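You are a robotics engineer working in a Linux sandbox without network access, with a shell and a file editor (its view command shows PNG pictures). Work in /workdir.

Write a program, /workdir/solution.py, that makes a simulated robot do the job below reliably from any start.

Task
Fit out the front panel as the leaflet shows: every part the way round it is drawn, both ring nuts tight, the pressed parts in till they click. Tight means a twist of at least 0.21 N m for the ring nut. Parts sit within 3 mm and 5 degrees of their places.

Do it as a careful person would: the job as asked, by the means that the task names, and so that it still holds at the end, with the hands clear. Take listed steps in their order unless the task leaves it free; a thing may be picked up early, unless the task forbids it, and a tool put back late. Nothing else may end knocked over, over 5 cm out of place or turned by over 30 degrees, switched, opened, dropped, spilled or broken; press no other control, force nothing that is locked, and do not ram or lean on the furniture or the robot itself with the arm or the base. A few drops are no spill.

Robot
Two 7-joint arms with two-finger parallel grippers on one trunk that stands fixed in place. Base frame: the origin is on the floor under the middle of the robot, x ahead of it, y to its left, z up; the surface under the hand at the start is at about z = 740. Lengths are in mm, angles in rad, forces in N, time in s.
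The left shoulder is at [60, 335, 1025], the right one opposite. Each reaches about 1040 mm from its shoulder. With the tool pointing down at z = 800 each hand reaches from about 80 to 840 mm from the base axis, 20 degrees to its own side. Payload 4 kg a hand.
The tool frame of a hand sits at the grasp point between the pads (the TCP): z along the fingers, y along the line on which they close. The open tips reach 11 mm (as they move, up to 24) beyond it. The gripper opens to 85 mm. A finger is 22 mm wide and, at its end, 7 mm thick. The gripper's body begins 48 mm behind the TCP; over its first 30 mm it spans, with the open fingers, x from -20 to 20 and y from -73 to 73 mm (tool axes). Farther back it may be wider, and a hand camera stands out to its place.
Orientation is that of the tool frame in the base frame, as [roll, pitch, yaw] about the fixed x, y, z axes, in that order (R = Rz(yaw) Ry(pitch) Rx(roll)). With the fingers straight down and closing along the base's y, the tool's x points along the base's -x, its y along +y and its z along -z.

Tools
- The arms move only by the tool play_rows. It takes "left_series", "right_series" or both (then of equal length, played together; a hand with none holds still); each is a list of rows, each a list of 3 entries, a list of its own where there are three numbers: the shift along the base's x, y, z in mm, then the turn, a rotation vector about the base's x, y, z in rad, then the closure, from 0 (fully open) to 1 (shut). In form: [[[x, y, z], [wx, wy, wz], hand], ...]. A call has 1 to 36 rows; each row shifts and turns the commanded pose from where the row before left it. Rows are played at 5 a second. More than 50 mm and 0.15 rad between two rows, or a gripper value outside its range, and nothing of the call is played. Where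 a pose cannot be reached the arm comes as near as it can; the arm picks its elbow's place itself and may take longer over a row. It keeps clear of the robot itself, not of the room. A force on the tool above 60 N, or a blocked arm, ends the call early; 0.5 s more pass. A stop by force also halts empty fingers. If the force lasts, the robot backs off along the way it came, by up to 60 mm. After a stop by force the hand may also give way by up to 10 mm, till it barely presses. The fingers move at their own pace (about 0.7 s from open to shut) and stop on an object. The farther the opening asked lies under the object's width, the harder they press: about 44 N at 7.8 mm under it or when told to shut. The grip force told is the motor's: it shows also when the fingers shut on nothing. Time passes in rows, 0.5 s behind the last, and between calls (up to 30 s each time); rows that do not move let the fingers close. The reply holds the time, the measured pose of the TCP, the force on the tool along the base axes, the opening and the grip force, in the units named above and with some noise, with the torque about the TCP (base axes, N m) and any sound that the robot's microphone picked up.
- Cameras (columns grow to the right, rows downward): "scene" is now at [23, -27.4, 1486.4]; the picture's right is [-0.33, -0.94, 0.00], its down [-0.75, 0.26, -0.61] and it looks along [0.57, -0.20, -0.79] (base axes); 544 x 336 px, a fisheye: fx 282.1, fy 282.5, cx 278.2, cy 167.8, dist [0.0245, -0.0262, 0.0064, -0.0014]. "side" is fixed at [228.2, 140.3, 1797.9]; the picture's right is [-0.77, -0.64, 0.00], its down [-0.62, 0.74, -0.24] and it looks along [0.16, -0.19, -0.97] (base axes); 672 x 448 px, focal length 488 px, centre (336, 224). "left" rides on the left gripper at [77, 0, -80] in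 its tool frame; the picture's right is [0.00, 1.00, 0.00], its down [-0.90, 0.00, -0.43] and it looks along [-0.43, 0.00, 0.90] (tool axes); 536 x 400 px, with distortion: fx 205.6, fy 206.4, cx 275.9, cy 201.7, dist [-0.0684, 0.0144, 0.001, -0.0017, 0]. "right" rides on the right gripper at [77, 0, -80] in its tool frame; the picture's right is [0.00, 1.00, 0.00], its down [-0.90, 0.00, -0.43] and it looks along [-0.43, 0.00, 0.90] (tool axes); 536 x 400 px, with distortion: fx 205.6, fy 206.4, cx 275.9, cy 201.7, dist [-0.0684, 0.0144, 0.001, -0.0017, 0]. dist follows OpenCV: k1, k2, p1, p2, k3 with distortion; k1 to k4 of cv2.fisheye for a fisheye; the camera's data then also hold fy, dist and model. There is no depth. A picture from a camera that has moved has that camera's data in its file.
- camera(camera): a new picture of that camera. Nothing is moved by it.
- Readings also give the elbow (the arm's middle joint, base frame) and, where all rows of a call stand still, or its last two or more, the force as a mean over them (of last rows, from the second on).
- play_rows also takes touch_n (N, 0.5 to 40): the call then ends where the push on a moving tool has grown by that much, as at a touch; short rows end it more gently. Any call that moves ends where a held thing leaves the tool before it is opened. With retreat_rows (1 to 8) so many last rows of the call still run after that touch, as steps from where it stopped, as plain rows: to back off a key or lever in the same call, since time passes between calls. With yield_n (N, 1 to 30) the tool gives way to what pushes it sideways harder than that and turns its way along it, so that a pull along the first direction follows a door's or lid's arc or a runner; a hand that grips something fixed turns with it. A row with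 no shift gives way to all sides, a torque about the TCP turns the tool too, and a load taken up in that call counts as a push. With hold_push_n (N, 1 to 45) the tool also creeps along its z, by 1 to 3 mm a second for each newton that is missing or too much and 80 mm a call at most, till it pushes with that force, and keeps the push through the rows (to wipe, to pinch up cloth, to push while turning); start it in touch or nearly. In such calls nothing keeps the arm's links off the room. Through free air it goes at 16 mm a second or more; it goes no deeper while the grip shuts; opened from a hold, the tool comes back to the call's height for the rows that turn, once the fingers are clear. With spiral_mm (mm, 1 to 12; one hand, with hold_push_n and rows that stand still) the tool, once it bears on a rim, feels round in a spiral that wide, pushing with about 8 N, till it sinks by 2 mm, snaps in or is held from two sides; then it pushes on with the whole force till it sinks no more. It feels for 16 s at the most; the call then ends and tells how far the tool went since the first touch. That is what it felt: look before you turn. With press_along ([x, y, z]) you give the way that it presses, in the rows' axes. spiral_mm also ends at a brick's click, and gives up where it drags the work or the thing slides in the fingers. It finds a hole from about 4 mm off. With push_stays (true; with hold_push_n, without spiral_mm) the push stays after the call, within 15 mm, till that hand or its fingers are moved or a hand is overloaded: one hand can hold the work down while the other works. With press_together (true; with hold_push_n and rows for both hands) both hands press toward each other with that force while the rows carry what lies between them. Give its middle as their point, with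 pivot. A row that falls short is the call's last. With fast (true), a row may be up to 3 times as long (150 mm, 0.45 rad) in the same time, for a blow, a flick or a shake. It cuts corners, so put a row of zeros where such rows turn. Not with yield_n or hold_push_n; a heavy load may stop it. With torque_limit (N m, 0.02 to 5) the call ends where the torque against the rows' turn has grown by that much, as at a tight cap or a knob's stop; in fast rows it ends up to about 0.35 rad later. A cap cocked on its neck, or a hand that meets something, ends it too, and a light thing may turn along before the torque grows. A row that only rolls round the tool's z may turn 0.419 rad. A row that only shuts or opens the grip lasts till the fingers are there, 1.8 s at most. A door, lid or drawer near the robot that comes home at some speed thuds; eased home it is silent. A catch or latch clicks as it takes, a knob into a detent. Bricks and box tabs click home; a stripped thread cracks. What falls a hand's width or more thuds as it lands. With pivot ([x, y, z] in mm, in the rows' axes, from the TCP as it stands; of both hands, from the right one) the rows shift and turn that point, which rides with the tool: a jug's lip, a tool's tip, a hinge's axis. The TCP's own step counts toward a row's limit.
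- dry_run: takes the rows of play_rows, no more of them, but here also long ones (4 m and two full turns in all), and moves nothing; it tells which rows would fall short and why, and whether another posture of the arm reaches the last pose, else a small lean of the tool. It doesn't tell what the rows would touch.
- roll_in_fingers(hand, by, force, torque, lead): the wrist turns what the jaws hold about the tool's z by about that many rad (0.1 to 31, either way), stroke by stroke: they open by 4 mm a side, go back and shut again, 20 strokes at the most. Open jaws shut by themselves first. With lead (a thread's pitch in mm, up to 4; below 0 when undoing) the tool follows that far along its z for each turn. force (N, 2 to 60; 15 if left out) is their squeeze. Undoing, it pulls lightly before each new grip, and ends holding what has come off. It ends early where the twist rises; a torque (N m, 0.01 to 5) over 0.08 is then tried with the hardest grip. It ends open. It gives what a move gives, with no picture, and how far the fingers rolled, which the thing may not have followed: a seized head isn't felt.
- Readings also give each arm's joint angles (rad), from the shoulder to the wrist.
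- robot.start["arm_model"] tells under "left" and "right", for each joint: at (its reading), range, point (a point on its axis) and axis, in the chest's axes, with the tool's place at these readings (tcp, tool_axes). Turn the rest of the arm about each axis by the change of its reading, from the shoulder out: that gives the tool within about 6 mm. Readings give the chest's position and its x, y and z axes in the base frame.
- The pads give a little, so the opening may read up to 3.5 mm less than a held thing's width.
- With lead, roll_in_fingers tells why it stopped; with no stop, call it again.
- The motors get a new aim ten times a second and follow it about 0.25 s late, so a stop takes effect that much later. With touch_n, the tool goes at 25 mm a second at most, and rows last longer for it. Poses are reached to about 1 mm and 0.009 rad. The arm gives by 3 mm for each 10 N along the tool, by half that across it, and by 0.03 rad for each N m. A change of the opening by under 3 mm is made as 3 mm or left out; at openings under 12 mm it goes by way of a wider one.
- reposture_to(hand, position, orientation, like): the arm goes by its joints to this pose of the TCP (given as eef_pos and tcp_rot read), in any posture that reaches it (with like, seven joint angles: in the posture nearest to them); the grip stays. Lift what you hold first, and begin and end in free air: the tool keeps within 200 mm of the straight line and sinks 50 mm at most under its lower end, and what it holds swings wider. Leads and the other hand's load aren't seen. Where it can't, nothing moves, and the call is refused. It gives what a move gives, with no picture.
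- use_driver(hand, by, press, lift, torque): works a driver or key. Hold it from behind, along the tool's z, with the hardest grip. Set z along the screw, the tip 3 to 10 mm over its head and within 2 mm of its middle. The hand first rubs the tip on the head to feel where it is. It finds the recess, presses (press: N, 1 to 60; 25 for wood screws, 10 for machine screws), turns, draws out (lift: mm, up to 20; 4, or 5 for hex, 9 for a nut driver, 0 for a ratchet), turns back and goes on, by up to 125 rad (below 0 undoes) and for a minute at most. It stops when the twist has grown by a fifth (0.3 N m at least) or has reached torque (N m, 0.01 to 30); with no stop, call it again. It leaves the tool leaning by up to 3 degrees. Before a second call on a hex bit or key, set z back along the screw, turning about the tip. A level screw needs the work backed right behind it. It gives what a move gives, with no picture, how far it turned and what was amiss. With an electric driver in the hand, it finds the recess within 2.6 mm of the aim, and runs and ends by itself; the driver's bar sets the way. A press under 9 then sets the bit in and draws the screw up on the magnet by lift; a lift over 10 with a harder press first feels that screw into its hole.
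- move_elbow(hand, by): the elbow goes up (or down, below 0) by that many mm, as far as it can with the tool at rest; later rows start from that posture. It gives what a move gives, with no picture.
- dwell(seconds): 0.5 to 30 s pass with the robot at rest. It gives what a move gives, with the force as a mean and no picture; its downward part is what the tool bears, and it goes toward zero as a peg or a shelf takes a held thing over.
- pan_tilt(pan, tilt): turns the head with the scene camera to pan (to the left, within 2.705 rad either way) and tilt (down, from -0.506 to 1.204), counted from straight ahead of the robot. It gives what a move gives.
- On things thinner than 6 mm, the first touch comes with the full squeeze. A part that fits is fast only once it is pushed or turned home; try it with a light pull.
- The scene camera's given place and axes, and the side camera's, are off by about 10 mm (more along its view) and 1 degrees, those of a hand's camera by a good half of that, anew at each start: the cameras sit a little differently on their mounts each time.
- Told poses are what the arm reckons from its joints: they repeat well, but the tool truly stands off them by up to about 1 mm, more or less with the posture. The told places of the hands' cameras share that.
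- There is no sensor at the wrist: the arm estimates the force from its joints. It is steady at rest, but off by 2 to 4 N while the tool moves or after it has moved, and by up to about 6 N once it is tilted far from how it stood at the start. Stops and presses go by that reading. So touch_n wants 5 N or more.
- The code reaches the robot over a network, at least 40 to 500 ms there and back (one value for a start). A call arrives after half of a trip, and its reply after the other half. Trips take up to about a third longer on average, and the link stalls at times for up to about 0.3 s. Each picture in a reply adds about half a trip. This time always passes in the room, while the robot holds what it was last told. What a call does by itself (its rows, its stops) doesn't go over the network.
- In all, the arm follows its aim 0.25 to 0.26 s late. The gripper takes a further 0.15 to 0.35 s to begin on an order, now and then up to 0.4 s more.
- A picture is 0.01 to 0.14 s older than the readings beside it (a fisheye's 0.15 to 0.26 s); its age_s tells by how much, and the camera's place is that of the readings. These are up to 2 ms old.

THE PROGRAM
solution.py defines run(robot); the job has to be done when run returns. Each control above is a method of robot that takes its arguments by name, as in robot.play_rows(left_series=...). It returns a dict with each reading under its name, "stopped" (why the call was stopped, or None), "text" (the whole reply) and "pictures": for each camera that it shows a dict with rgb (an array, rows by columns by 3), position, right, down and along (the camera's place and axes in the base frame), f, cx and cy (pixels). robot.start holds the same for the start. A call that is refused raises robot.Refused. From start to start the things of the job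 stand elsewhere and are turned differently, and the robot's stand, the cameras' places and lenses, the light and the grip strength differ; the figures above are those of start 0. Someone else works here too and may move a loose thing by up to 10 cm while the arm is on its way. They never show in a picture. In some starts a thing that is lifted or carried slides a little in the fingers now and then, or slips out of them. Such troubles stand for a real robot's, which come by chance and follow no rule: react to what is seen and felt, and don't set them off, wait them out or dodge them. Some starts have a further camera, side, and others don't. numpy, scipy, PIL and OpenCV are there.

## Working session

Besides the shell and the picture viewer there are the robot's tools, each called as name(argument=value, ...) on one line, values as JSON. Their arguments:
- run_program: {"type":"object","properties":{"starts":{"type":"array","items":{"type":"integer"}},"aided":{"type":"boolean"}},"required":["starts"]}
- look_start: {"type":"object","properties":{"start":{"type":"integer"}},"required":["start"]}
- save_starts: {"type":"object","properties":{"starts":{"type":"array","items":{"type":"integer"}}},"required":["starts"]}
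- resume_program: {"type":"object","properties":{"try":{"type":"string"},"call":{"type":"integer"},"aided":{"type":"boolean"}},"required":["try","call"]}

Start 0 reads:
t: 0.0
left_eef_pos: [520.1, 156.9, 1034.9]
left_tcp_rot: [-3.14, 0.0, -3.142]
left_ft_force: [0.0, 0.0, 0.0]
left_wrist_torque: [0.0, 0.0, 0.0]
left_grip_width: 85.3
left_grasp_force: 0.0
left_joint angles: [-0.084, 0.562, -0.78, 1.292, 0.386, 1.436, 2.475]
left_elbow: [279.0, 356.2, 1383.0]
right_eef_pos: [438.4, -321.3, 1102.5]
right_tcp_rot: [-3.141, 0.0, 3.142]
right_ft_force: [0.0, 0.0, 0.0]
right_wrist_torque: [0.0, 0.0, 0.0]
right_grip_width: 85.3
right_grasp_force: 0.0
right_joint angles: [-0.899, 0.518, -1.506, 1.478, 0.517, 1.62, 2.573]
right_elbow: [177.0, -496.0, 1394.0]
chest position: [-0.1, 0.0, 1024.8]
chest axes: [[1.0, 0.0004, 0.0], [-0.0004, 1.0, 0.0], [0.0, 0.0, 1.0]]
head pan, tilt: [-0.333, 0.918]
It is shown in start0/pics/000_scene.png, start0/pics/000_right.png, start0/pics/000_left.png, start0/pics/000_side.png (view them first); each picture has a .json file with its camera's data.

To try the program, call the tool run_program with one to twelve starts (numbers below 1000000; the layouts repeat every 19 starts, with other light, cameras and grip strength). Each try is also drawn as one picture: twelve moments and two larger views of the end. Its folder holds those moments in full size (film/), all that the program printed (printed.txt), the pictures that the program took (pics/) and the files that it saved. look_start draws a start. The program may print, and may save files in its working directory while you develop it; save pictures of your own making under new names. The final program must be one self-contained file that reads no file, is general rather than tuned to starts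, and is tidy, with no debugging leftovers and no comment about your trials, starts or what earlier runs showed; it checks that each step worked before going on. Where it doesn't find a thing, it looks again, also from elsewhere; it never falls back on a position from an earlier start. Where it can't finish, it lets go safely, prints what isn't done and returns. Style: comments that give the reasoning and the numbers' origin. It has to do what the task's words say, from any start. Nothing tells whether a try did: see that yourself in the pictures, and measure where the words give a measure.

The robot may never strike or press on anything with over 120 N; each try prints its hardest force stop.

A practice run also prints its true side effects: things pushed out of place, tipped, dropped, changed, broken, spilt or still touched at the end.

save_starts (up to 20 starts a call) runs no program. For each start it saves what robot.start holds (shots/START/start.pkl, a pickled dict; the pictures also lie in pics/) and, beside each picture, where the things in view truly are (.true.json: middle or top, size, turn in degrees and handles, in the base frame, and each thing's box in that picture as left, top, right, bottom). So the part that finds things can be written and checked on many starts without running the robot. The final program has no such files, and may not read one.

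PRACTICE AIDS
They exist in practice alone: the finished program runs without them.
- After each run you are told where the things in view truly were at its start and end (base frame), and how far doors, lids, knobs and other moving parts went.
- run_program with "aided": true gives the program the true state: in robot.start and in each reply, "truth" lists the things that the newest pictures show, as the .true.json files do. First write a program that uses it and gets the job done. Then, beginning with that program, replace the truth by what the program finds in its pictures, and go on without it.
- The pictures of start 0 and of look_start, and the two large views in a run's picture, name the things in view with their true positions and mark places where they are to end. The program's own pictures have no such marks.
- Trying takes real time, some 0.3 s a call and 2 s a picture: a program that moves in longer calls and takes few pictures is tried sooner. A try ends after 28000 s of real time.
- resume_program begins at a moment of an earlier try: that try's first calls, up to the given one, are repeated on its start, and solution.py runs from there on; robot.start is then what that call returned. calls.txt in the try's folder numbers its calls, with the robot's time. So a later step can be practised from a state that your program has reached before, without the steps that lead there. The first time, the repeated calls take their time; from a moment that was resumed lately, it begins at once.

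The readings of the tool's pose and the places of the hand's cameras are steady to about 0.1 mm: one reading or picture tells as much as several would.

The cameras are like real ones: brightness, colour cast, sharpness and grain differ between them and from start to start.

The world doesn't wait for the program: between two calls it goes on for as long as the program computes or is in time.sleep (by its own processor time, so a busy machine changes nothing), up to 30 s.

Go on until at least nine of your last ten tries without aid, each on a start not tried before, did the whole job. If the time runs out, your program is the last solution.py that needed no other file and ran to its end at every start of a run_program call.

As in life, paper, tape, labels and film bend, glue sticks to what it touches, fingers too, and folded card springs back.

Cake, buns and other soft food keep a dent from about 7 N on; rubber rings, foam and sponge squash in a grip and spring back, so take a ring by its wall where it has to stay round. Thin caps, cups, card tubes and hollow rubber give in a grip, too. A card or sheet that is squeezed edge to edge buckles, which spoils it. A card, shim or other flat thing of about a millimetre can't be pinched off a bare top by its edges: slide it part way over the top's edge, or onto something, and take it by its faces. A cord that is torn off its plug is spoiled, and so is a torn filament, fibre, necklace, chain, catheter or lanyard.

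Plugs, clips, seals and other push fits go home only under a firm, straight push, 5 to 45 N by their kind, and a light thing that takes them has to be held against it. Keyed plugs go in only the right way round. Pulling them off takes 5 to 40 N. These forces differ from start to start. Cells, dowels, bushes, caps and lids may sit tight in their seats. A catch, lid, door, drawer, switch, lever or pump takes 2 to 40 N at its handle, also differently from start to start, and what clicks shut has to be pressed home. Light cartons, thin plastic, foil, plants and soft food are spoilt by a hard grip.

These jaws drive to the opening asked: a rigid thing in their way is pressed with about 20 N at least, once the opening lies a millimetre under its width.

```bash
cd /workdir; ls -laR . | head -60; for f in start0/pics/*.json; do echo $f; cat $f; echo; done; nproc; python3 -c "import cv2, scipy, numpy; print(cv2.__version__, scipy.__version__, numpy.__version__)"
```

```text
.:
total 16
drwxr-xr-x  4 agent agent 4096 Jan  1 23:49 .
drwxr-xr-x 22 root  root  4096 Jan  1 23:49 ..
drwxr-xr-x  2 agent agent 4096 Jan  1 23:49 pics
drwxr-xr-x  3 agent agent 4096 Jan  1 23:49 start0

./pics:
total 8
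drwxr-xr-x 2 agent agent 4096 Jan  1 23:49 .
drwxr-xr-x 4 agent agent 4096 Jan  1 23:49 ..

./start0:
total 12
drwxr-xr-x 3 agent agent 4096 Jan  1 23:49 .
drwxr-xr-x 4 agent agent 4096 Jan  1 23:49 ..
drwxr-xr-x 2 agent agent 4096 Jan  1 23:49 pics

./start0/pics:
total 1376
drwxr-xr-x 2 agent agent   4096 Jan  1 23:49 .
drwxr-xr-x 3 agent agent   4096 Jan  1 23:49 ..
-rw-r--r-- 1 agent agent    272 Jan  1  1970 000_left.json
-rw-r--r-- 1 agent agent 311488 Jan  1  1970 000_left.png
-rw-r--r-- 1 agent agent    271 Jan  1  1970 000_right.json
-rw-r--r-- 1 agent agent 282929 Jan  1  1970 000_right.png
-rw-r--r-- 1 agent agent    273 Jan  1  1970 000_scene.json
-rw-r--r-- 1 agent agent 304045 Jan  1  1970 000_scene.png
-rw-r--r-- 1 agent agent    195 Jan  1  1970 000_side.json
-rw-r--r-- 1 agent agent 471623 Jan  1  1970 000_side.png
start0/pics/000_left.json
{"position": [442.2, 156.9, 1115.6], "right": [-0.0014, 1.0, -0.002], "down": [0.9025, 0.0022, 0.4306], "along": [0.4306, -0.0012, -0.9025], "f": 205.6, "cx": 275.9, "cy": 201.7, "fy": 206.4, "dist": [-0.0684, 0.0144, 0.001, -0.0017, 0], "model": "radial", "age_s": 0.042}
start0/pics/000_right.json
{"position": [361.7, -321.1, 1182.5], "right": [-0.002, 1.0, 0.0009], "down": [0.9029, 0.0013, 0.4299], "along": [0.4299, 0.0016, -0.9029], "f": 205.6, "cx": 275.9, "cy": 201.7, "fy": 206.4, "dist": [-0.0684, 0.0144, 0.001, -0.0017, 0], "model": "radial", "age_s": 0.019}
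start0/pics/000_scene.json
{"position": [23.0, -27.4, 1486.4], "right": [-0.3275, -0.9449, 0.0], "down": [-0.7511, 0.2603, -0.6067], "along": [0.5732, -0.1987, -0.7949], "f": 282.1, "cx": 278.2, "cy": 167.8, "fy": 282.5, "dist": [0.0245, -0.0262, 0.0064, -0.0014], "model": "fisheye", "age_s": 0.165}
start0/pics/000_side.json
{"position": [228.2, 140.3, 1797.9], "right": [-0.767, -0.6417, 0.0], "down": [-0.6223, 0.7438, -0.244], "along": [0.1566, -0.1871, -0.9698], "f": 487.9, "cx": 336.0, "cy": 224.0, "age_s": 0.027}
2
4.12.0 1.16.1 2.3.5
```

View /workdir/start0/pics/000_scene.png

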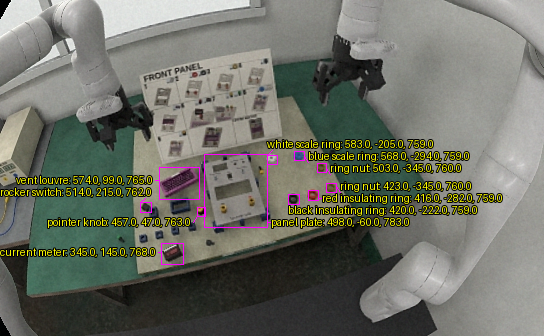

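View /workdir/start0/pics/000_right.png

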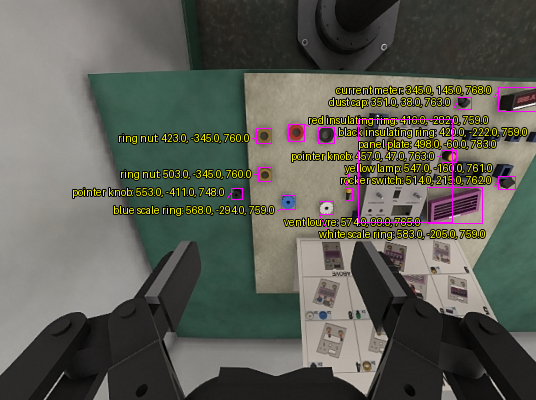

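View /workdir/start0/pics/000_left.png

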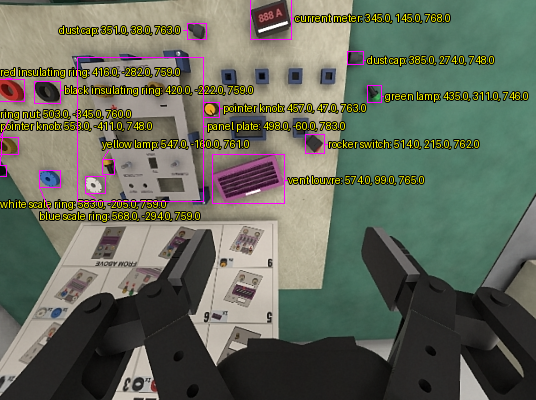

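View /workdir/start0/pics/000_side.png

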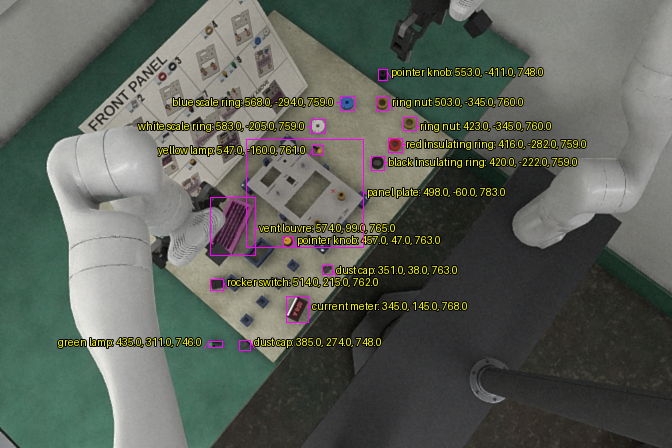

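save_starts(starts=[0,1,2,3,4,5,6,7,8,9,10,11,12,13,14,15,16,17,18,19])

```text
shots/0: start.pkl, pics/000_scene.true.json, pics/000_right.true.json, pics/000_left.true.json, pics/000_side.true.json
shots/1: start.pkl, pics/000_scene.true.json, pics/000_right.true.json, pics/000_left.true.json, pics/000_side.true.json
shots/2: start.pkl, pics/000_scene.true.json, pics/000_right.true.json, pics/000_left.true.json, pics/000_side.true.json
shots/3: start.pkl, pics/000_scene.true.json, pics/000_right.true.json, pics/000_left.true.json, pics/000_side.true.json
shots/4: start.pkl, pics/000_scene.true.json, pics/000_right.true.json, pics/000_left.true.json, pics/000_side.true.json
shots/5: start.pkl, pics/000_scene.true.json, pics/000_right.true.json, pics/000_left.true.json, pics/000_side.true.json
shots/6: start.pkl, pics/000_scene.true.json, pics/000_right.true.json, pics/000_left.true.json, pics/000_side.true.json
shots/7: start.pkl, pics/000_scene.true.json, pics/000_right.true.json, pics/000_left.true.json, pics/000_side.true.json
shots/8: start.pkl, pics/000_scene.true.json, pics/000_right.true.json, pics/000_left.true.json, pics/000_side.true.json
shots/9: start.pkl, pics/000_scene.true.json, pics/000_right.true.json, pics/000_left.true.json, pics/000_side.true.json
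shots/10: start.pkl, pics/000_scene.true.json, pics/000_right.true.json, pics/000_left.true.json, pics/000_side.true.json
shots/11: start.pkl, pics/000_scene.true.json, pics/000_right.true.json, pics/000_left.true.json, pics/000_side.true.json
shots/12: start.pkl, pics/000_scene.true.json, pics/000_right.true.json, pics/000_left.true.json, pics/000_side.true.json
shots/13: start.pkl, pics/000_scene.true.json, pics/000_right.true.json, pics/000_left.true.json, pics/000_side.true.json
shots/14: start.pkl, pics/000_scene.true.json, pics/000_right.true.json, pics/000_left.true.json, pics/000_side.true.json
shots/15: start.pkl, pics/000_scene.true.json, pics/000_right.true.json, pics/000_left.true.json, pics/000_side.true.json
shots/16: start.pkl, pics/000_scene.true.json, pics/000_right.true.json, pics/000_left.true.json, pics/000_side.true.json
shots/17: start.pkl, pics/000_scene.true.json, pics/000_right.true.json, pics/000_left.true.json, pics/000_side.true.json
shots/18: start.pkl, pics/000_scene.true.json, pics/000_right.true.json, pics/000_left.true.json, pics/000_side.true.json
shots/19: start.pkl, pics/000_scene.true.json, pics/000_right.true.json, pics/000_left.true.json, pics/000_side.true.json
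```

```bash
cd /workdir; ls shots/0 shots/0/pics shots/1/pics; cat shots/0/pics/000_scene.true.json; echo; cat shots/0/pics/000_left.true.json; python3 -c "
import pickle
d=pickle.load(open('shots/0/start.pkl','rb'))
for k,v in d.items():
    if k=='pictures':
        for c,p in v.items(): print(c,{a:(b if a!='rgb' else b.shape) for a,b in p.items()})
    else: print(k,v)
"
```

```text
shots/0:
pics
start.pkl

shots/0/pics:
000_left.json
000_left.png
000_left.true.json
000_right.json
000_right.png
000_right.true.json
000_scene.json
000_scene.png
000_scene.true.json
000_side.json
000_side.png
000_side.true.json

shots/1/pics:
000_left.json
000_left.png
000_left.true.json
000_right.json
000_right.png
000_right.true.json
000_scene.json
000_scene.png
000_scene.true.json
000_side.json
000_side.png
000_side.true.json
{"time_s": 0.0, "things": [{"name": "black insulating ring", "centre": [420.0, -222.0, 759.0], "size": [30.0, 30.0, 9.0], "yaw": 2.0, "tilt": 0, "foot_top_z": [755.0, 764.0], "box": [288, 194, 299, 204]}, {"name": "red insulating ring", "centre": [416.0, -282.0, 759.0], "size": [30.0, 30.0, 9.0], "yaw": 170.0, "tilt": 0, "foot_top_z": [755.0, 764.0], "box": [308, 190, 318, 200]}, {"name": "vent louvre", "centre": [574.0, 99.0, 765.0], "size": [116.0, 56.0, 20.0], "yaw": -73.0, "tilt": 0, "foot_top_z": [755.0, 775.0], "box": [159, 167, 199, 199]}, {"name": "current meter", "centre": [345.0, 145.0, 768.0], "size": [48.0, 29.0, 27.0], "yaw": 104.0, "tilt": 0, "foot_top_z": [755.0, 782.0], "box": [161, 243, 183, 264]}, {"name": "rocker switch", "centre": [514.0, 215.0, 762.0], "size": [15.0, 21.0, 27.0], "yaw": -132.0, "tilt": 85, "foot_top_z": [754.0, 771.0], "box": [140, 202, 151, 212]}, {"name": "green lamp", "centre": [435.0, 311.0, 746.0], "size": [13.0, 13.0,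 28.0], "yaw": -137.0, "tilt": 90, "foot_top_z": [740.0, 753.0]}, {"name": "yellow lamp", "centre": [547.0, -160.0, 761.0], "size": [13.0, 13.0, 28.0], "yaw": -4.0, "tilt": 90, "foot_top_z": [755.0, 768.0]}, {"name": "dust cap", "centre": [351.0, 38.0, 763.0], "size": [16.0, 16.0, 21.0], "yaw": -108.0, "tilt": 90, "foot_top_z": [755.0, 771.0]}, {"name": "dust cap", "centre": [385.0, 274.0, 748.0], "size": [16.0, 16.0, 21.0], "yaw": 86.0, "tilt": 90, "foot_top_z": [740.0, 756.0]}, {"name": "white scale ring", "centre": [583.0, -205.0, 759.0], "size": [32.0, 32.0, 8.0], "yaw": -90.0, "tilt": 0, "foot_top_z": [755.0, 763.0], "box": [267, 155, 277, 164]}, {"name": "blue scale ring", "centre": [568.0, -294.0, 759.0], "size": [32.0, 32.0, 8.0], "yaw": 149.0, "tilt": 0, "foot_top_z": [755.0, 763.0], "box": [294, 151, 304, 160]}, {"name": "pointer knob", "centre": [553.0, -411.0, 748.0], "size": [20.0, 20.0, 17.0], "yaw": -43.0, "tilt": 180, "foot_top_z": [740.0, 757.0]}, {"name": "pointer knob", "centre": [457.0, 47.0, 763.0], "size": [20.0, 20.0, 17.0], "yaw": -61.0, "tilt": 0, "foot_top_z": [755.0, 772.0], "box": [197, 207, 205, 216]}, {"name": "ring nut", "centre": [423.0, -345.0, 760.0], "size": [28.0, 28.0, 10.0], "yaw": -90.0, "tilt": 0, "foot_top_z": [755.0, 765.0], "box": [326, 183, 336, 192]}, {"name": "ring nut", "centre": [503.0, -345.0, 760.0], "size": [28.0, 28.0, 10.0], "yaw": -90.0, "tilt": 0, "foot_top_z": [755.0, 765.0], "box": [317, 163, 326, 172]}, {"name": "panel plate", "centre": [498.0, -60.0, 783.0], "size": [140.0, 220.0, 40.0], "yaw": -90.0, "tilt": 0, "foot_top_z": [763.0, 803.0], "box": [204, 154, 267, 227]}]}
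{"time_s": 0.0, "things": [{"name": "black insulating ring", "centre": [420.0, -222.0, 759.0], "size": [30.0, 30.0, 9.0], "yaw": 2.0, "tilt": 0, "foot_top_z": [755.0, 764.0], "box": [34, 81, 60, 103]}, {"name": "red insulating ring", "centre": [416.0, -282.0, 759.0], "size": [30.0, 30.0, 9.0], "yaw": 170.0, "tilt": 0, "foot_top_z": [755.0, 764.0], "box": [-1, 79, 24, 101]}, {"name": "vent louvre", "centre": [574.0, 99.0, 765.0], "size": [116.0, 56.0, 20.0], "yaw": -73.0, "tilt": 0, "foot_top_z": [755.0, 775.0], "box": [212, 154, 284, 203]}, {"name": "current meter", "centre": [345.0, 145.0, 768.0], "size": [48.0, 29.0, 27.0], "yaw": 104.0, "tilt": 0, "foot_top_z": [755.0, 782.0], "box": [250, -2, 291, 39]}, {"name": "rocker switch", "centre": [514.0, 215.0, 762.0], "size": [15.0, 21.0, 27.0], "yaw": -132.0, "tilt": 85, "foot_top_z": [754.0, 771.0], "box": [305, 134, 324, 153]}, {"name": "green lamp", "centre": [435.0, 311.0, 746.0], "size": [13.0, 13.0, 28.0], "yaw": -137.0, "tilt": 90, "foot_top_z": [740.0, 753.0], "box": [367, 85, 381, 102]}, {"name": "yellow lamp", "centre": [547.0, -160.0, 761.0], "size": [13.0, 13.0, 28.0], "yaw": -4.0, "tilt": 90, "foot_top_z": [755.0, 768.0], "box": [102, 159, 114, 174]}, {"name": "dust cap", "centre": [351.0, 38.0, 763.0], "size": [16.0, 16.0, 21.0], "yaw": -108.0, "tilt": 90, "foot_top_z": [755.0, 771.0], "box": [187, 23, 206, 39]}, {"name": "dust cap", "centre": [385.0, 274.0, 748.0], "size": [16.0, 16.0, 21.0], "yaw": 86.0, "tilt": 90, "foot_top_z": [740.0, 756.0], "box": [347, 51, 363, 64]}, {"name": "white scale ring", "centre": [583.0, -205.0, 759.0], "size": [32.0, 32.0, 8.0], "yaw": -90.0, "tilt": 0, "foot_top_z": [755.0, 763.0], "box": [85, 176, 105, 193]}, {"name": "blue scale ring", "centre": [568.0, -294.0, 759.0], "size":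 [32.0, 32.0, 8.0], "yaw": 149.0, "tilt": 0, "foot_top_z": [755.0, 763.0], "box": [39, 170, 60, 187]}, {"name": "pointer knob", "centre": [553.0, -411.0, 748.0], "size": [20.0, 20.0, 17.0], "yaw": -43.0, "tilt": 180, "foot_top_z": [740.0, 757.0], "box": [-2, 165, 6, 176]}, {"name": "pointer knob", "centre": [457.0, 47.0, 763.0], "size": [20.0, 20.0, 17.0], "yaw": -61.0, "tilt": 0, "foot_top_z": [755.0, 772.0], "box": [203, 102, 219, 117]}, {"name": "ring nut", "centre": [423.0, -345.0, 760.0], "size": [28.0, 28.0, 10.0], "yaw": -90.0, "tilt": 0, "foot_top_z": [755.0, 765.0]}, {"name": "ring nut", "centre": [503.0, -345.0, 760.0], "size": [28.0, 28.0, 10.0], "yaw": -90.0, "tilt": 0, "foot_top_z": [755.0, 765.0], "box": [-1, 137, 18, 154]}, {"name": "panel plate", "centre": [498.0, -60.0, 783.0], "size": [140.0, 220.0, 40.0], "yaw": -90.0, "tilt": 0, "foot_top_z": [763.0, 803.0], "box": [77, 57, 203, 201]}]}stopped None
text t: 0.0
left_eef_pos: [520.1, 156.9, 1034.9]
left_tcp_rot: [-3.14, 0.0, -3.142]
left_ft_force: [0.0, 0.0, 0.0]
left_wrist_torque: [0.0, 0.0, 0.0]
left_grip_width: 85.3
left_grasp_force: 0.0
left_joint angles: [-0.084, 0.562, -0.78, 1.292, 0.386, 1.436, 2.475]
left_elbow: [279.0, 356.2, 1383.0]
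right_eef_pos: [438.4, -321.3, 1102.5]
right_tcp_rot: [-3.141, 0.0, 3.142]
right_ft_force: [0.0, 0.0, 0.0]
right_wrist_torque: [0.0, 0.0, 0.0]
right_grip_width: 85.3
right_grasp_force: 0.0
right_joint angles: [-0.899, 0.518, -1.506, 1.478, 0.517, 1.62, 2.573]
right_elbow: [177.0, -496.0, 1394.0]
chest position: [-0.1, 0.0, 1024.8]
chest axes: [[1.0, 0.0004, 0.0], [-0.0004, 1.0, 0.0], [0.0, 0.0, 1.0]]
head pan, tilt: [-0.333, 0.918]
t 0.0
left_eef_pos [520.1, 156.9, 1034.9]
left_tcp_rot [-3.14, 0.0, -3.142]
left_ft_force [0.0, 0.0, 0.0]
left_wrist_torque [0.0, 0.0, 0.0]
left_grip_width 85.3
left_grasp_force 0.0
left_joint angles [-0.084, 0.562, -0.78, 1.292, 0.386, 1.436, 2.475]
left_elbow [279.0, 356.2, 1383.0]
right_eef_pos [438.4, -321.3, 1102.5]
right_tcp_rot [-3.141, 0.0, 3.142]
right_ft_force [0.0, 0.0, 0.0]
right_wrist_torque [0.0, 0.0, 0.0]
right_grip_width 85.3
right_grasp_force 0.0
right_joint angles [-0.899, 0.518, -1.506, 1.478, 0.517, 1.62, 2.573]
right_elbow [177.0, -496.0, 1394.0]
chest position [-0.1, 0.0, 1024.8]
chest axes [[1.0, 0.0004, 0.0], [-0.0004, 1.0, 0.0], [0.0, 0.0, 1.0]]
head pan, tilt [-0.333, 0.918]
scene {'position': array([  23. ,  -27.4, 1486.4]), 'right': array([-0.3275, -0.9449,  0.    ]), 'down': array([-0.7511,  0.2603, -0.6067]), 'along': array([ 0.5732, -0.1987, -0.7949]), 'f': 282.1, 'cx': 278.2, 'cy': 167.8, 'fy': 282.5, 'dist': array([ 0.0245, -0.0262,  0.0064, -0.0014]), 'model': 'fisheye', 'age_s': 0.165, 'rgb': (336, 544, 3)}
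right {'position': array([ 361.7, -321.1, 1182.5]), 'right': array([-2.e-03,  1.e+00,  9.e-04]), 'down': array([0.9029, 0.0013, 0.4299]), 'along': array([ 0.4299,  0.0016, -0.9029]), 'f': 205.6, 'cx': 275.9, 'cy': 201.7, 'fy': 206.4, 'dist': array([-0.0684,  0.0144,  0.001 , -0.0017,  0.    ]), 'model': 'radial', 'age_s': 0.019, 'rgb': (400, 536, 3)}
left {'position': array([ 442.2,  156.9, 1115.6]), 'right': array([-0.0014,  1.    , -0.002 ]), 'down': array([0.9025, 0.0022, 0.4306]), 'along': array([ 0.4306, -0.0012, -0.9025]), 'f': 205.6, 'cx': 275.9, 'cy': 201.7, 'fy': 206.4, 'dist': array([-0.0684,  0.0144,  0.001 , -0.0017,  0.    ]), 'model': 'radial', 'age_s': 0.042, 'rgb': (400, 536, 3)}
side {'position': array([ 228.2,  140.3, 1797.9]), 'right': array([-0.767 , -0.6417,  0.    ]), 'down': array([-0.6223,  0.7438, -0.244 ]), 'along': array([ 0.1566, -0.1871, -0.9698]), 'f': 487.9, 'cx': 336.0, 'cy': 224.0, 'age_s': 0.027, 'rgb': (448, 672, 3)}
arm_model {'left': {'at': [-0.08343, 0.56182, -0.78069, 1.29242, 0.38659, 1.4371, 2.47435], 'range': [[-3.05433, 3.05433], [-2.19911, 2.19911], [-3.05433, 3.05433], [0.03491, 2.53073], [-3.05433, 3.05433], [-2.04204, 2.04204], [-3.05433, 3.05433]], 'point': [[60.0, 330.0, -128.4], [59.6, 335.4, 0.0], [170.7, 351.0, 178.0], [279.0, 355.5, 358.5], [437.8, 222.7, 333.5], [520.1, 157.6, 319.6], [520.2, 157.1, 152.1]], 'axis': [[0.0, 0.0, -1.0], [-0.0833, 0.9965, 0.0], [0.5309, 0.0444, 0.8463], [0.5344, 0.7576, -0.3749], [0.7783, -0.614, -0.1313], [0.6192, 0.7852, -0.0013], [0.0007, -0.0022, -1.0]], 'slides': [False, False, False, False, False, False, False], 'tcp': [520.3, 156.7, 10.1], 'tool_axes': [[-1.0, 0.0006, -0.0007], [0.0006, 1.0, -0.0022], [0.0007, -0.0022, -1.0]]}, 'right': {'at': [-0.89919, 0.51784, -1.50622, 1.47777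, 0.51662, 1.61967, 2.57227], 'range': [[-3.05433, 3.05433], [-2.19911, 2.19911], [-3.05433, 3.05433], [0.03491, 2.53073], [-3.05433, 3.05433], [-2.04204, 2.04204], [-3.05433, 3.05433]], 'point': [[60.0, -330.0, -128.4], [55.8, -333.3, 0.0], [115.6, -418.8, 182.8], [177.3, -495.8, 368.7], [349.5, -379.0, 382.1], [438.5, -321.8, 387.2], [438.4, -321.5, 219.8]], 'axis': [[0.0, 0.0, 1.0], [0.7829, 0.6222, 0.0], [-0.308, 0.3876, -0.8689], [-0.4889, 0.719, 0.494], [-0.8412, -0.5385, -0.0488], [-0.5392, 0.8422, 0.0008], [0.0004, -0.0007, 1.0]], 'slides': [False, False, False, False, False, False, False], 'tcp': [438.3, -321.4, 77.7], 'tool_axes': [[-1.0, -0.0001, 0.0004], [-0.0001, 1.0, 0.0007], [-0.0004, 0.0007, -1.0]]}}
```

```bash
cd /workdir; mkdir -p v; cat > up.py <<'E'
import sys,cv2
# up.py in out scale [x0 y0 x1 y1] [rot]
a=sys.argv
im=cv2.imread(a[1]); s=float(a[3])
if len(a)>=8:
    x0,y0,x1,y1=map(int,a[4:8]); im=im[y0:y1,x0:x1]
im=cv2.resize(im,None,fx=s,fy=s,interpolation=cv2.INTER_CUBIC)
if a[-1]=='rot': im=im[::-1,::-1]
cv2.imwrite(a[2],im)
E
python3 up.py shots/0/pics/000_scene.png v/a.png 5 120 40 360 280
python3 up.py shots/0/pics/000_left.png v/b.png 3 rot
python3 - <<'E'
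import json
for s in range(20):
    th={}
    for c in ['scene','left','right','side']:
        try: d=json.load(open(f'/workdir/shots/{s}/pics/000_{c}.true.json'))
        except: print(s,'no',c); continue
        for t in d['things']: th[(t['name'],tuple(t['centre']))]=t
    print('== start',s)
    for k,t in sorted(th.items()): print('  ',t['name'],t['centre'],t['size'],t['yaw'],t['tilt'],t['foot_top_z'],{a:b for a,b in t.items() if a not in('name','centre','size','yaw','tilt','foot_top_z','box')} or '')
    if s>=5: break
E
```

```text
== start 0
   black insulating ring [420.0, -222.0, 759.0] [30.0, 30.0, 9.0] 2.0 0 [755.0, 764.0] 
   blue scale ring [568.0, -294.0, 759.0] [32.0, 32.0, 8.0] 149.0 0 [755.0, 763.0] 
   current meter [345.0, 145.0, 768.0] [48.0, 29.0, 27.0] 104.0 0 [755.0, 782.0] 
   dust cap [351.0, 38.0, 763.0] [16.0, 16.0, 21.0] -108.0 90 [755.0, 771.0] 
   dust cap [385.0, 274.0, 748.0] [16.0, 16.0, 21.0] 86.0 90 [740.0, 756.0] 
   green lamp [435.0, 311.0, 746.0] [13.0, 13.0, 28.0] -137.0 90 [740.0, 753.0] 
   panel plate [498.0, -60.0, 783.0] [140.0, 220.0, 40.0] -90.0 0 [763.0, 803.0] 
   pointer knob [457.0, 47.0, 763.0] [20.0, 20.0, 17.0] -61.0 0 [755.0, 772.0] 
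   pointer knob [553.0, -411.0, 748.0] [20.0, 20.0, 17.0] -43.0 180 [740.0, 757.0] 
   red insulating ring [416.0, -282.0, 759.0] [30.0, 30.0, 9.0] 170.0 0 [755.0, 764.0] 
   ring nut [423.0, -345.0, 760.0] [28.0, 28.0, 10.0] -90.0 0 [755.0, 765.0] 
   ring nut [503.0, -345.0, 760.0] [28.0, 28.0, 10.0] -90.0 0 [755.0, 765.0] 
   rocker switch [514.0, 215.0, 762.0] [15.0, 21.0, 27.0] -132.0 85 [754.0, 771.0] 
   vent louvre [574.0, 99.0, 765.0] [116.0, 56.0, 20.0] -73.0 0 [755.0, 775.0] 
   white scale ring [583.0, -205.0, 759.0] [32.0, 32.0, 8.0] -90.0 0 [755.0, 763.0] 
   yellow lamp [547.0, -160.0, 761.0] [13.0, 13.0, 28.0] -4.0 90 [755.0, 768.0] 
== start 1
   black insulating ring [423.0, -105.0, 759.0] [30.0, 30.0, 9.0] -90.0 0 [755.0, 764.0] 
   blue scale ring [571.0, -188.0, 759.0] [32.0, 32.0, 8.0] -4.0 0 [755.0, 763.0] 
   current meter [511.0, 393.0, 754.0] [48.0, 29.0, 27.0] -179.0 84 [738.0, 770.0] 
   dust cap [327.0, 46.0, 763.0] [16.0, 16.0, 21.0] -18.0 90 [755.0, 771.0] 
   dust cap [386.0, 385.0, 748.0] [16.0, 16.0, 21.0] 147.0 90 [740.0, 756.0] 
   green lamp [370.0, 378.0, 746.0] [13.0, 13.0, 28.0] 48.0 90 [737.0, 755.0] 
   panel plate [498.0, 40.0, 783.0] [140.0, 220.0, 40.0] -90.0 0 [763.0, 803.0] 
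   pointer knob [386.0, -111.0, 763.0] [20.0, 20.0, 17.0] -89.0 0 [755.0, 772.0] 
   pointer knob [411.0, -58.0, 763.0] [20.0, 20.0, 17.0] 70.0 0 [755.0, 772.0] 
   red insulating ring [423.0, -175.0, 759.0] [30.0, 30.0, 9.0] -90.0 0 [755.0, 764.0] 
   ring nut [423.0, -245.0, 760.0] [28.0, 28.0, 10.0] -90.0 0 [755.0, 765.0] 
   ring nut [503.0, -245.0, 760.0] [28.0, 28.0, 10.0] -90.0 0 [755.0, 765.0] 
   rocker switch [455.0, 229.0, 762.0] [15.0, 21.0, 27.0] 155.0 85 [754.0, 771.0] 
   vent louvre [574.0, 262.0, 765.0] [116.0, 56.0, 20.0] 88.0 0 [755.0, 775.0] 
   white scale ring [567.0, -115.0, 759.0] [32.0, 32.0, 8.0] 163.0 0 [755.0, 763.0] 
   yellow lamp [463.0, -85.0, 761.0] [13.0, 13.0, 28.0] 51.0 90 [755.0, 768.0] 
== start 2
   black insulating ring [323.0, -55.0, 759.0] [30.0, 30.0, 9.0] -90.0 0 [755.0, 764.0] 
   blue scale ring [500.0, -110.0, 759.0] [32.0, 32.0, 8.0] 155.0 0 [755.0, 763.0] 
   current meter [404.0, 431.0, 761.0] [48.0, 29.0, 27.0] 73.0 25 [739.0, 784.0] 
   dust cap [245.0, 348.0, 763.0] [16.0, 16.0, 21.0] 49.0 90 [755.0, 771.0] 
   dust cap [408.0, 188.0, 763.0] [16.0, 16.0, 21.0] -128.0 90 [755.0, 771.0] 
   green lamp [307.0, 353.0, 761.0] [13.0, 13.0, 28.0] 138.0 90 [755.0, 768.0] 
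   panel plate [398.0, 90.0, 783.0] [140.0, 220.0, 40.0] -90.0 0 [763.0, 803.0] 
   pointer knob [236.0, 53.0, 763.0] [20.0, 20.0, 17.0] -70.0 0 [755.0, 772.0] 
   pointer knob [445.0, -181.0, 763.0] [20.0, 20.0, 17.0] 84.0 0 [755.0, 772.0] 
   red insulating ring [323.0, -125.0, 759.0] [30.0, 30.0, 9.0] -90.0 0 [755.0, 764.0] 
   ring nut [323.0, -195.0, 760.0] [28.0, 28.0, 10.0] -90.0 0 [755.0, 765.0] 
   ring nut [403.0, -195.0, 760.0] [28.0, 28.0, 10.0] -90.0 0 [755.0, 765.0] 
   rocker switch [416.0, 310.0, 762.0] [15.0, 21.0, 27.0] -135.0 85 [754.0, 771.0] 
   vent louvre [499.0, 318.0, 765.0] [116.0, 56.0, 20.0] -77.0 0 [755.0, 775.0] 
   white scale ring [483.0, -55.0, 759.0] [32.0, 32.0, 8.0] -90.0 0 [755.0, 763.0] 
   yellow lamp [251.0, 138.0, 761.0] [13.0, 13.0, 28.0] 16.0 90 [755.0, 768.0] 
== start 3
   black insulating ring [373.0, -55.0, 759.0] [30.0, 30.0, 9.0] -90.0 0 [755.0, 764.0] 
   blue scale ring [526.0, -109.0, 759.0] [32.0, 32.0, 8.0] -100.0 0 [755.0, 763.0] 
   current meter [438.0, 255.0, 770.0] [48.0, 29.0, 27.0] -90.0 0 [757.0, 784.0] 
   dust cap [370.0, 433.0, 748.0] [16.0, 16.0, 21.0] 47.0 90 [740.0, 756.0] 
   dust cap [478.0, 185.0, 763.0] [16.0, 16.0, 21.0] -75.0 90 [755.0, 771.0] 
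   green lamp [416.0, 408.0, 761.0] [13.0, 13.0, 28.0] 122.0 90 [755.0, 768.0] 
   panel plate [448.0, 90.0, 783.0] [140.0, 220.0, 40.0] -90.0 0 [763.0, 803.0] 
   pointer knob [326.0, -89.0, 763.0] [20.0, 20.0, 17.0] 155.0 0 [755.0, 772.0] 
   pointer knob [329.0, -280.0, 748.0] [20.0, 20.0, 17.0] -11.0 0 [740.0, 757.0] 
   red insulating ring [373.0, -125.0, 759.0] [30.0, 30.0, 9.0] -90.0 0 [755.0, 764.0] 
   ring nut [373.0, -195.0, 760.0] [28.0, 28.0, 10.0] -90.0 0 [755.0, 765.0] 
   ring nut [453.0, -195.0, 760.0] [28.0, 28.0, 10.0] -90.0 0 [755.0, 765.0] 
   rocker switch [484.0, 220.0, 762.0] [15.0, 21.0, 27.0] 38.0 85 [754.0, 771.0] 
   vent louvre [509.0, 355.0, 765.0] [116.0, 56.0, 20.0] -102.0 0 [755.0, 775.0] 
   white scale ring [533.0, -55.0, 759.0] [32.0, 32.0, 8.0] -90.0 0 [755.0, 763.0] 
   yellow lamp [295.0, 396.0, 761.0] [13.0, 13.0, 28.0] -53.0 90 [755.0, 768.0] 
== start 4
   black insulating ring [473.0, -105.0, 759.0] [30.0, 30.0, 9.0] -90.0 0 [755.0, 764.0] 
   blue scale ring [633.0, -175.0, 759.0] [32.0, 32.0, 8.0] -90.0 0 [755.0, 763.0] 
   current meter [588.0, 174.0, 768.0] [48.0, 29.0, 27.0] 148.0 0 [755.0, 782.0] 
   dust cap [383.0, 174.0, 763.0] [16.0, 16.0, 21.0] 11.0 90 [755.0, 771.0] 
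   dust cap [582.0, 240.0, 763.0] [16.0, 16.0, 21.0] 40.0 90 [755.0, 771.0] 
   green lamp [535.0, 155.0, 761.0] [13.0, 13.0, 28.0] -85.0 90 [755.0, 768.0] 
   panel plate [548.0, 40.0, 783.0] [140.0, 220.0, 40.0] -90.0 0 [763.0, 803.0] 
   pointer knob [400.0, -142.0, 763.0] [20.0, 20.0, 17.0] 33.0 0 [755.0, 772.0] 
   pointer knob [516.0, -340.0, 748.0] [20.0, 20.0, 17.0] 151.0 0 [740.0, 757.0] 
   red insulating ring [473.0, -175.0, 759.0] [30.0, 30.0, 9.0] -90.0 0 [755.0, 764.0] 
   ring nut [473.0, -245.0, 760.0] [28.0, 28.0, 10.0] -90.0 0 [755.0, 765.0] 
   ring nut [553.0, -245.0, 760.0] [28.0, 28.0, 10.0] -90.0 0 [755.0, 765.0] 
   rocker switch [504.0, 276.0, 762.0] [15.0, 21.0, 27.0] -173.0 85 [754.0, 771.0] 
   vent louvre [628.0, 338.0, 765.0] [116.0, 56.0, 20.0] 108.0 0 [755.0, 775.0] 
   white scale ring [633.0, -105.0, 759.0] [32.0, 32.0, 8.0] -90.0 0 [755.0, 763.0] 
   yellow lamp [400.0, 345.0, 761.0] [13.0, 13.0, 28.0] -145.0 90 [755.0, 768.0] 
== start 5
   black insulating ring [388.0, -73.0, 759.0] [30.0, 30.0, 9.0] 88.0 0 [755.0, 764.0] 
   blue scale ring [533.0, -125.0, 759.0] [32.0, 32.0, 8.0] -90.0 0 [755.0, 763.0] 
   current meter [411.0, 200.0, 768.0] [48.0, 29.0, 27.0] -133.0 0 [755.0, 782.0] 
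   dust cap [280.0, 425.0, 748.0] [16.0, 16.0, 21.0] -71.0 90 [740.0, 756.0] 
   dust cap [472.0, 346.0, 763.0] [16.0, 16.0, 21.0] -71.0 90 [755.0, 771.0] 
   green lamp [426.0, 382.0, 761.0] [13.0, 13.0, 28.0] -159.0 90 [755.0, 768.0] 
   panel plate [448.0, 90.0, 783.0] [140.0, 220.0, 40.0] -90.0 0 [763.0, 803.0] 
   pointer knob [288.0, -166.0, 763.0] [20.0, 20.0, 17.0] 13.0 0 [755.0, 772.0] 
   pointer knob [564.0, -200.0, 763.0] [20.0, 20.0, 17.0] -179.0 0 [755.0, 772.0] 
   red insulating ring [373.0, -125.0, 759.0] [30.0, 30.0, 9.0] -90.0 0 [755.0, 764.0] 
   ring nut [390.0, -213.0, 760.0] [28.0, 28.0, 10.0] 77.0 0 [755.0, 765.0] 
   ring nut [453.0, -195.0, 760.0] [28.0, 28.0, 10.0] -90.0 0 [755.0, 765.0] 
   rocker switch [286.0, 249.0, 762.0] [15.0, 21.0, 27.0] -56.0 85 [754.0, 771.0] 
   vent louvre [525.0, 280.0, 765.0] [116.0, 56.0, 20.0] -90.0 0 [755.0, 775.0] 
   white scale ring [533.0, -55.0, 759.0] [32.0, 32.0, 8.0] -90.0 0 [755.0, 763.0] 
   yellow lamp [380.0, 424.0, 746.0] [13.0, 13.0, 28.0] -144.0 90 [740.0, 753.0] 
```

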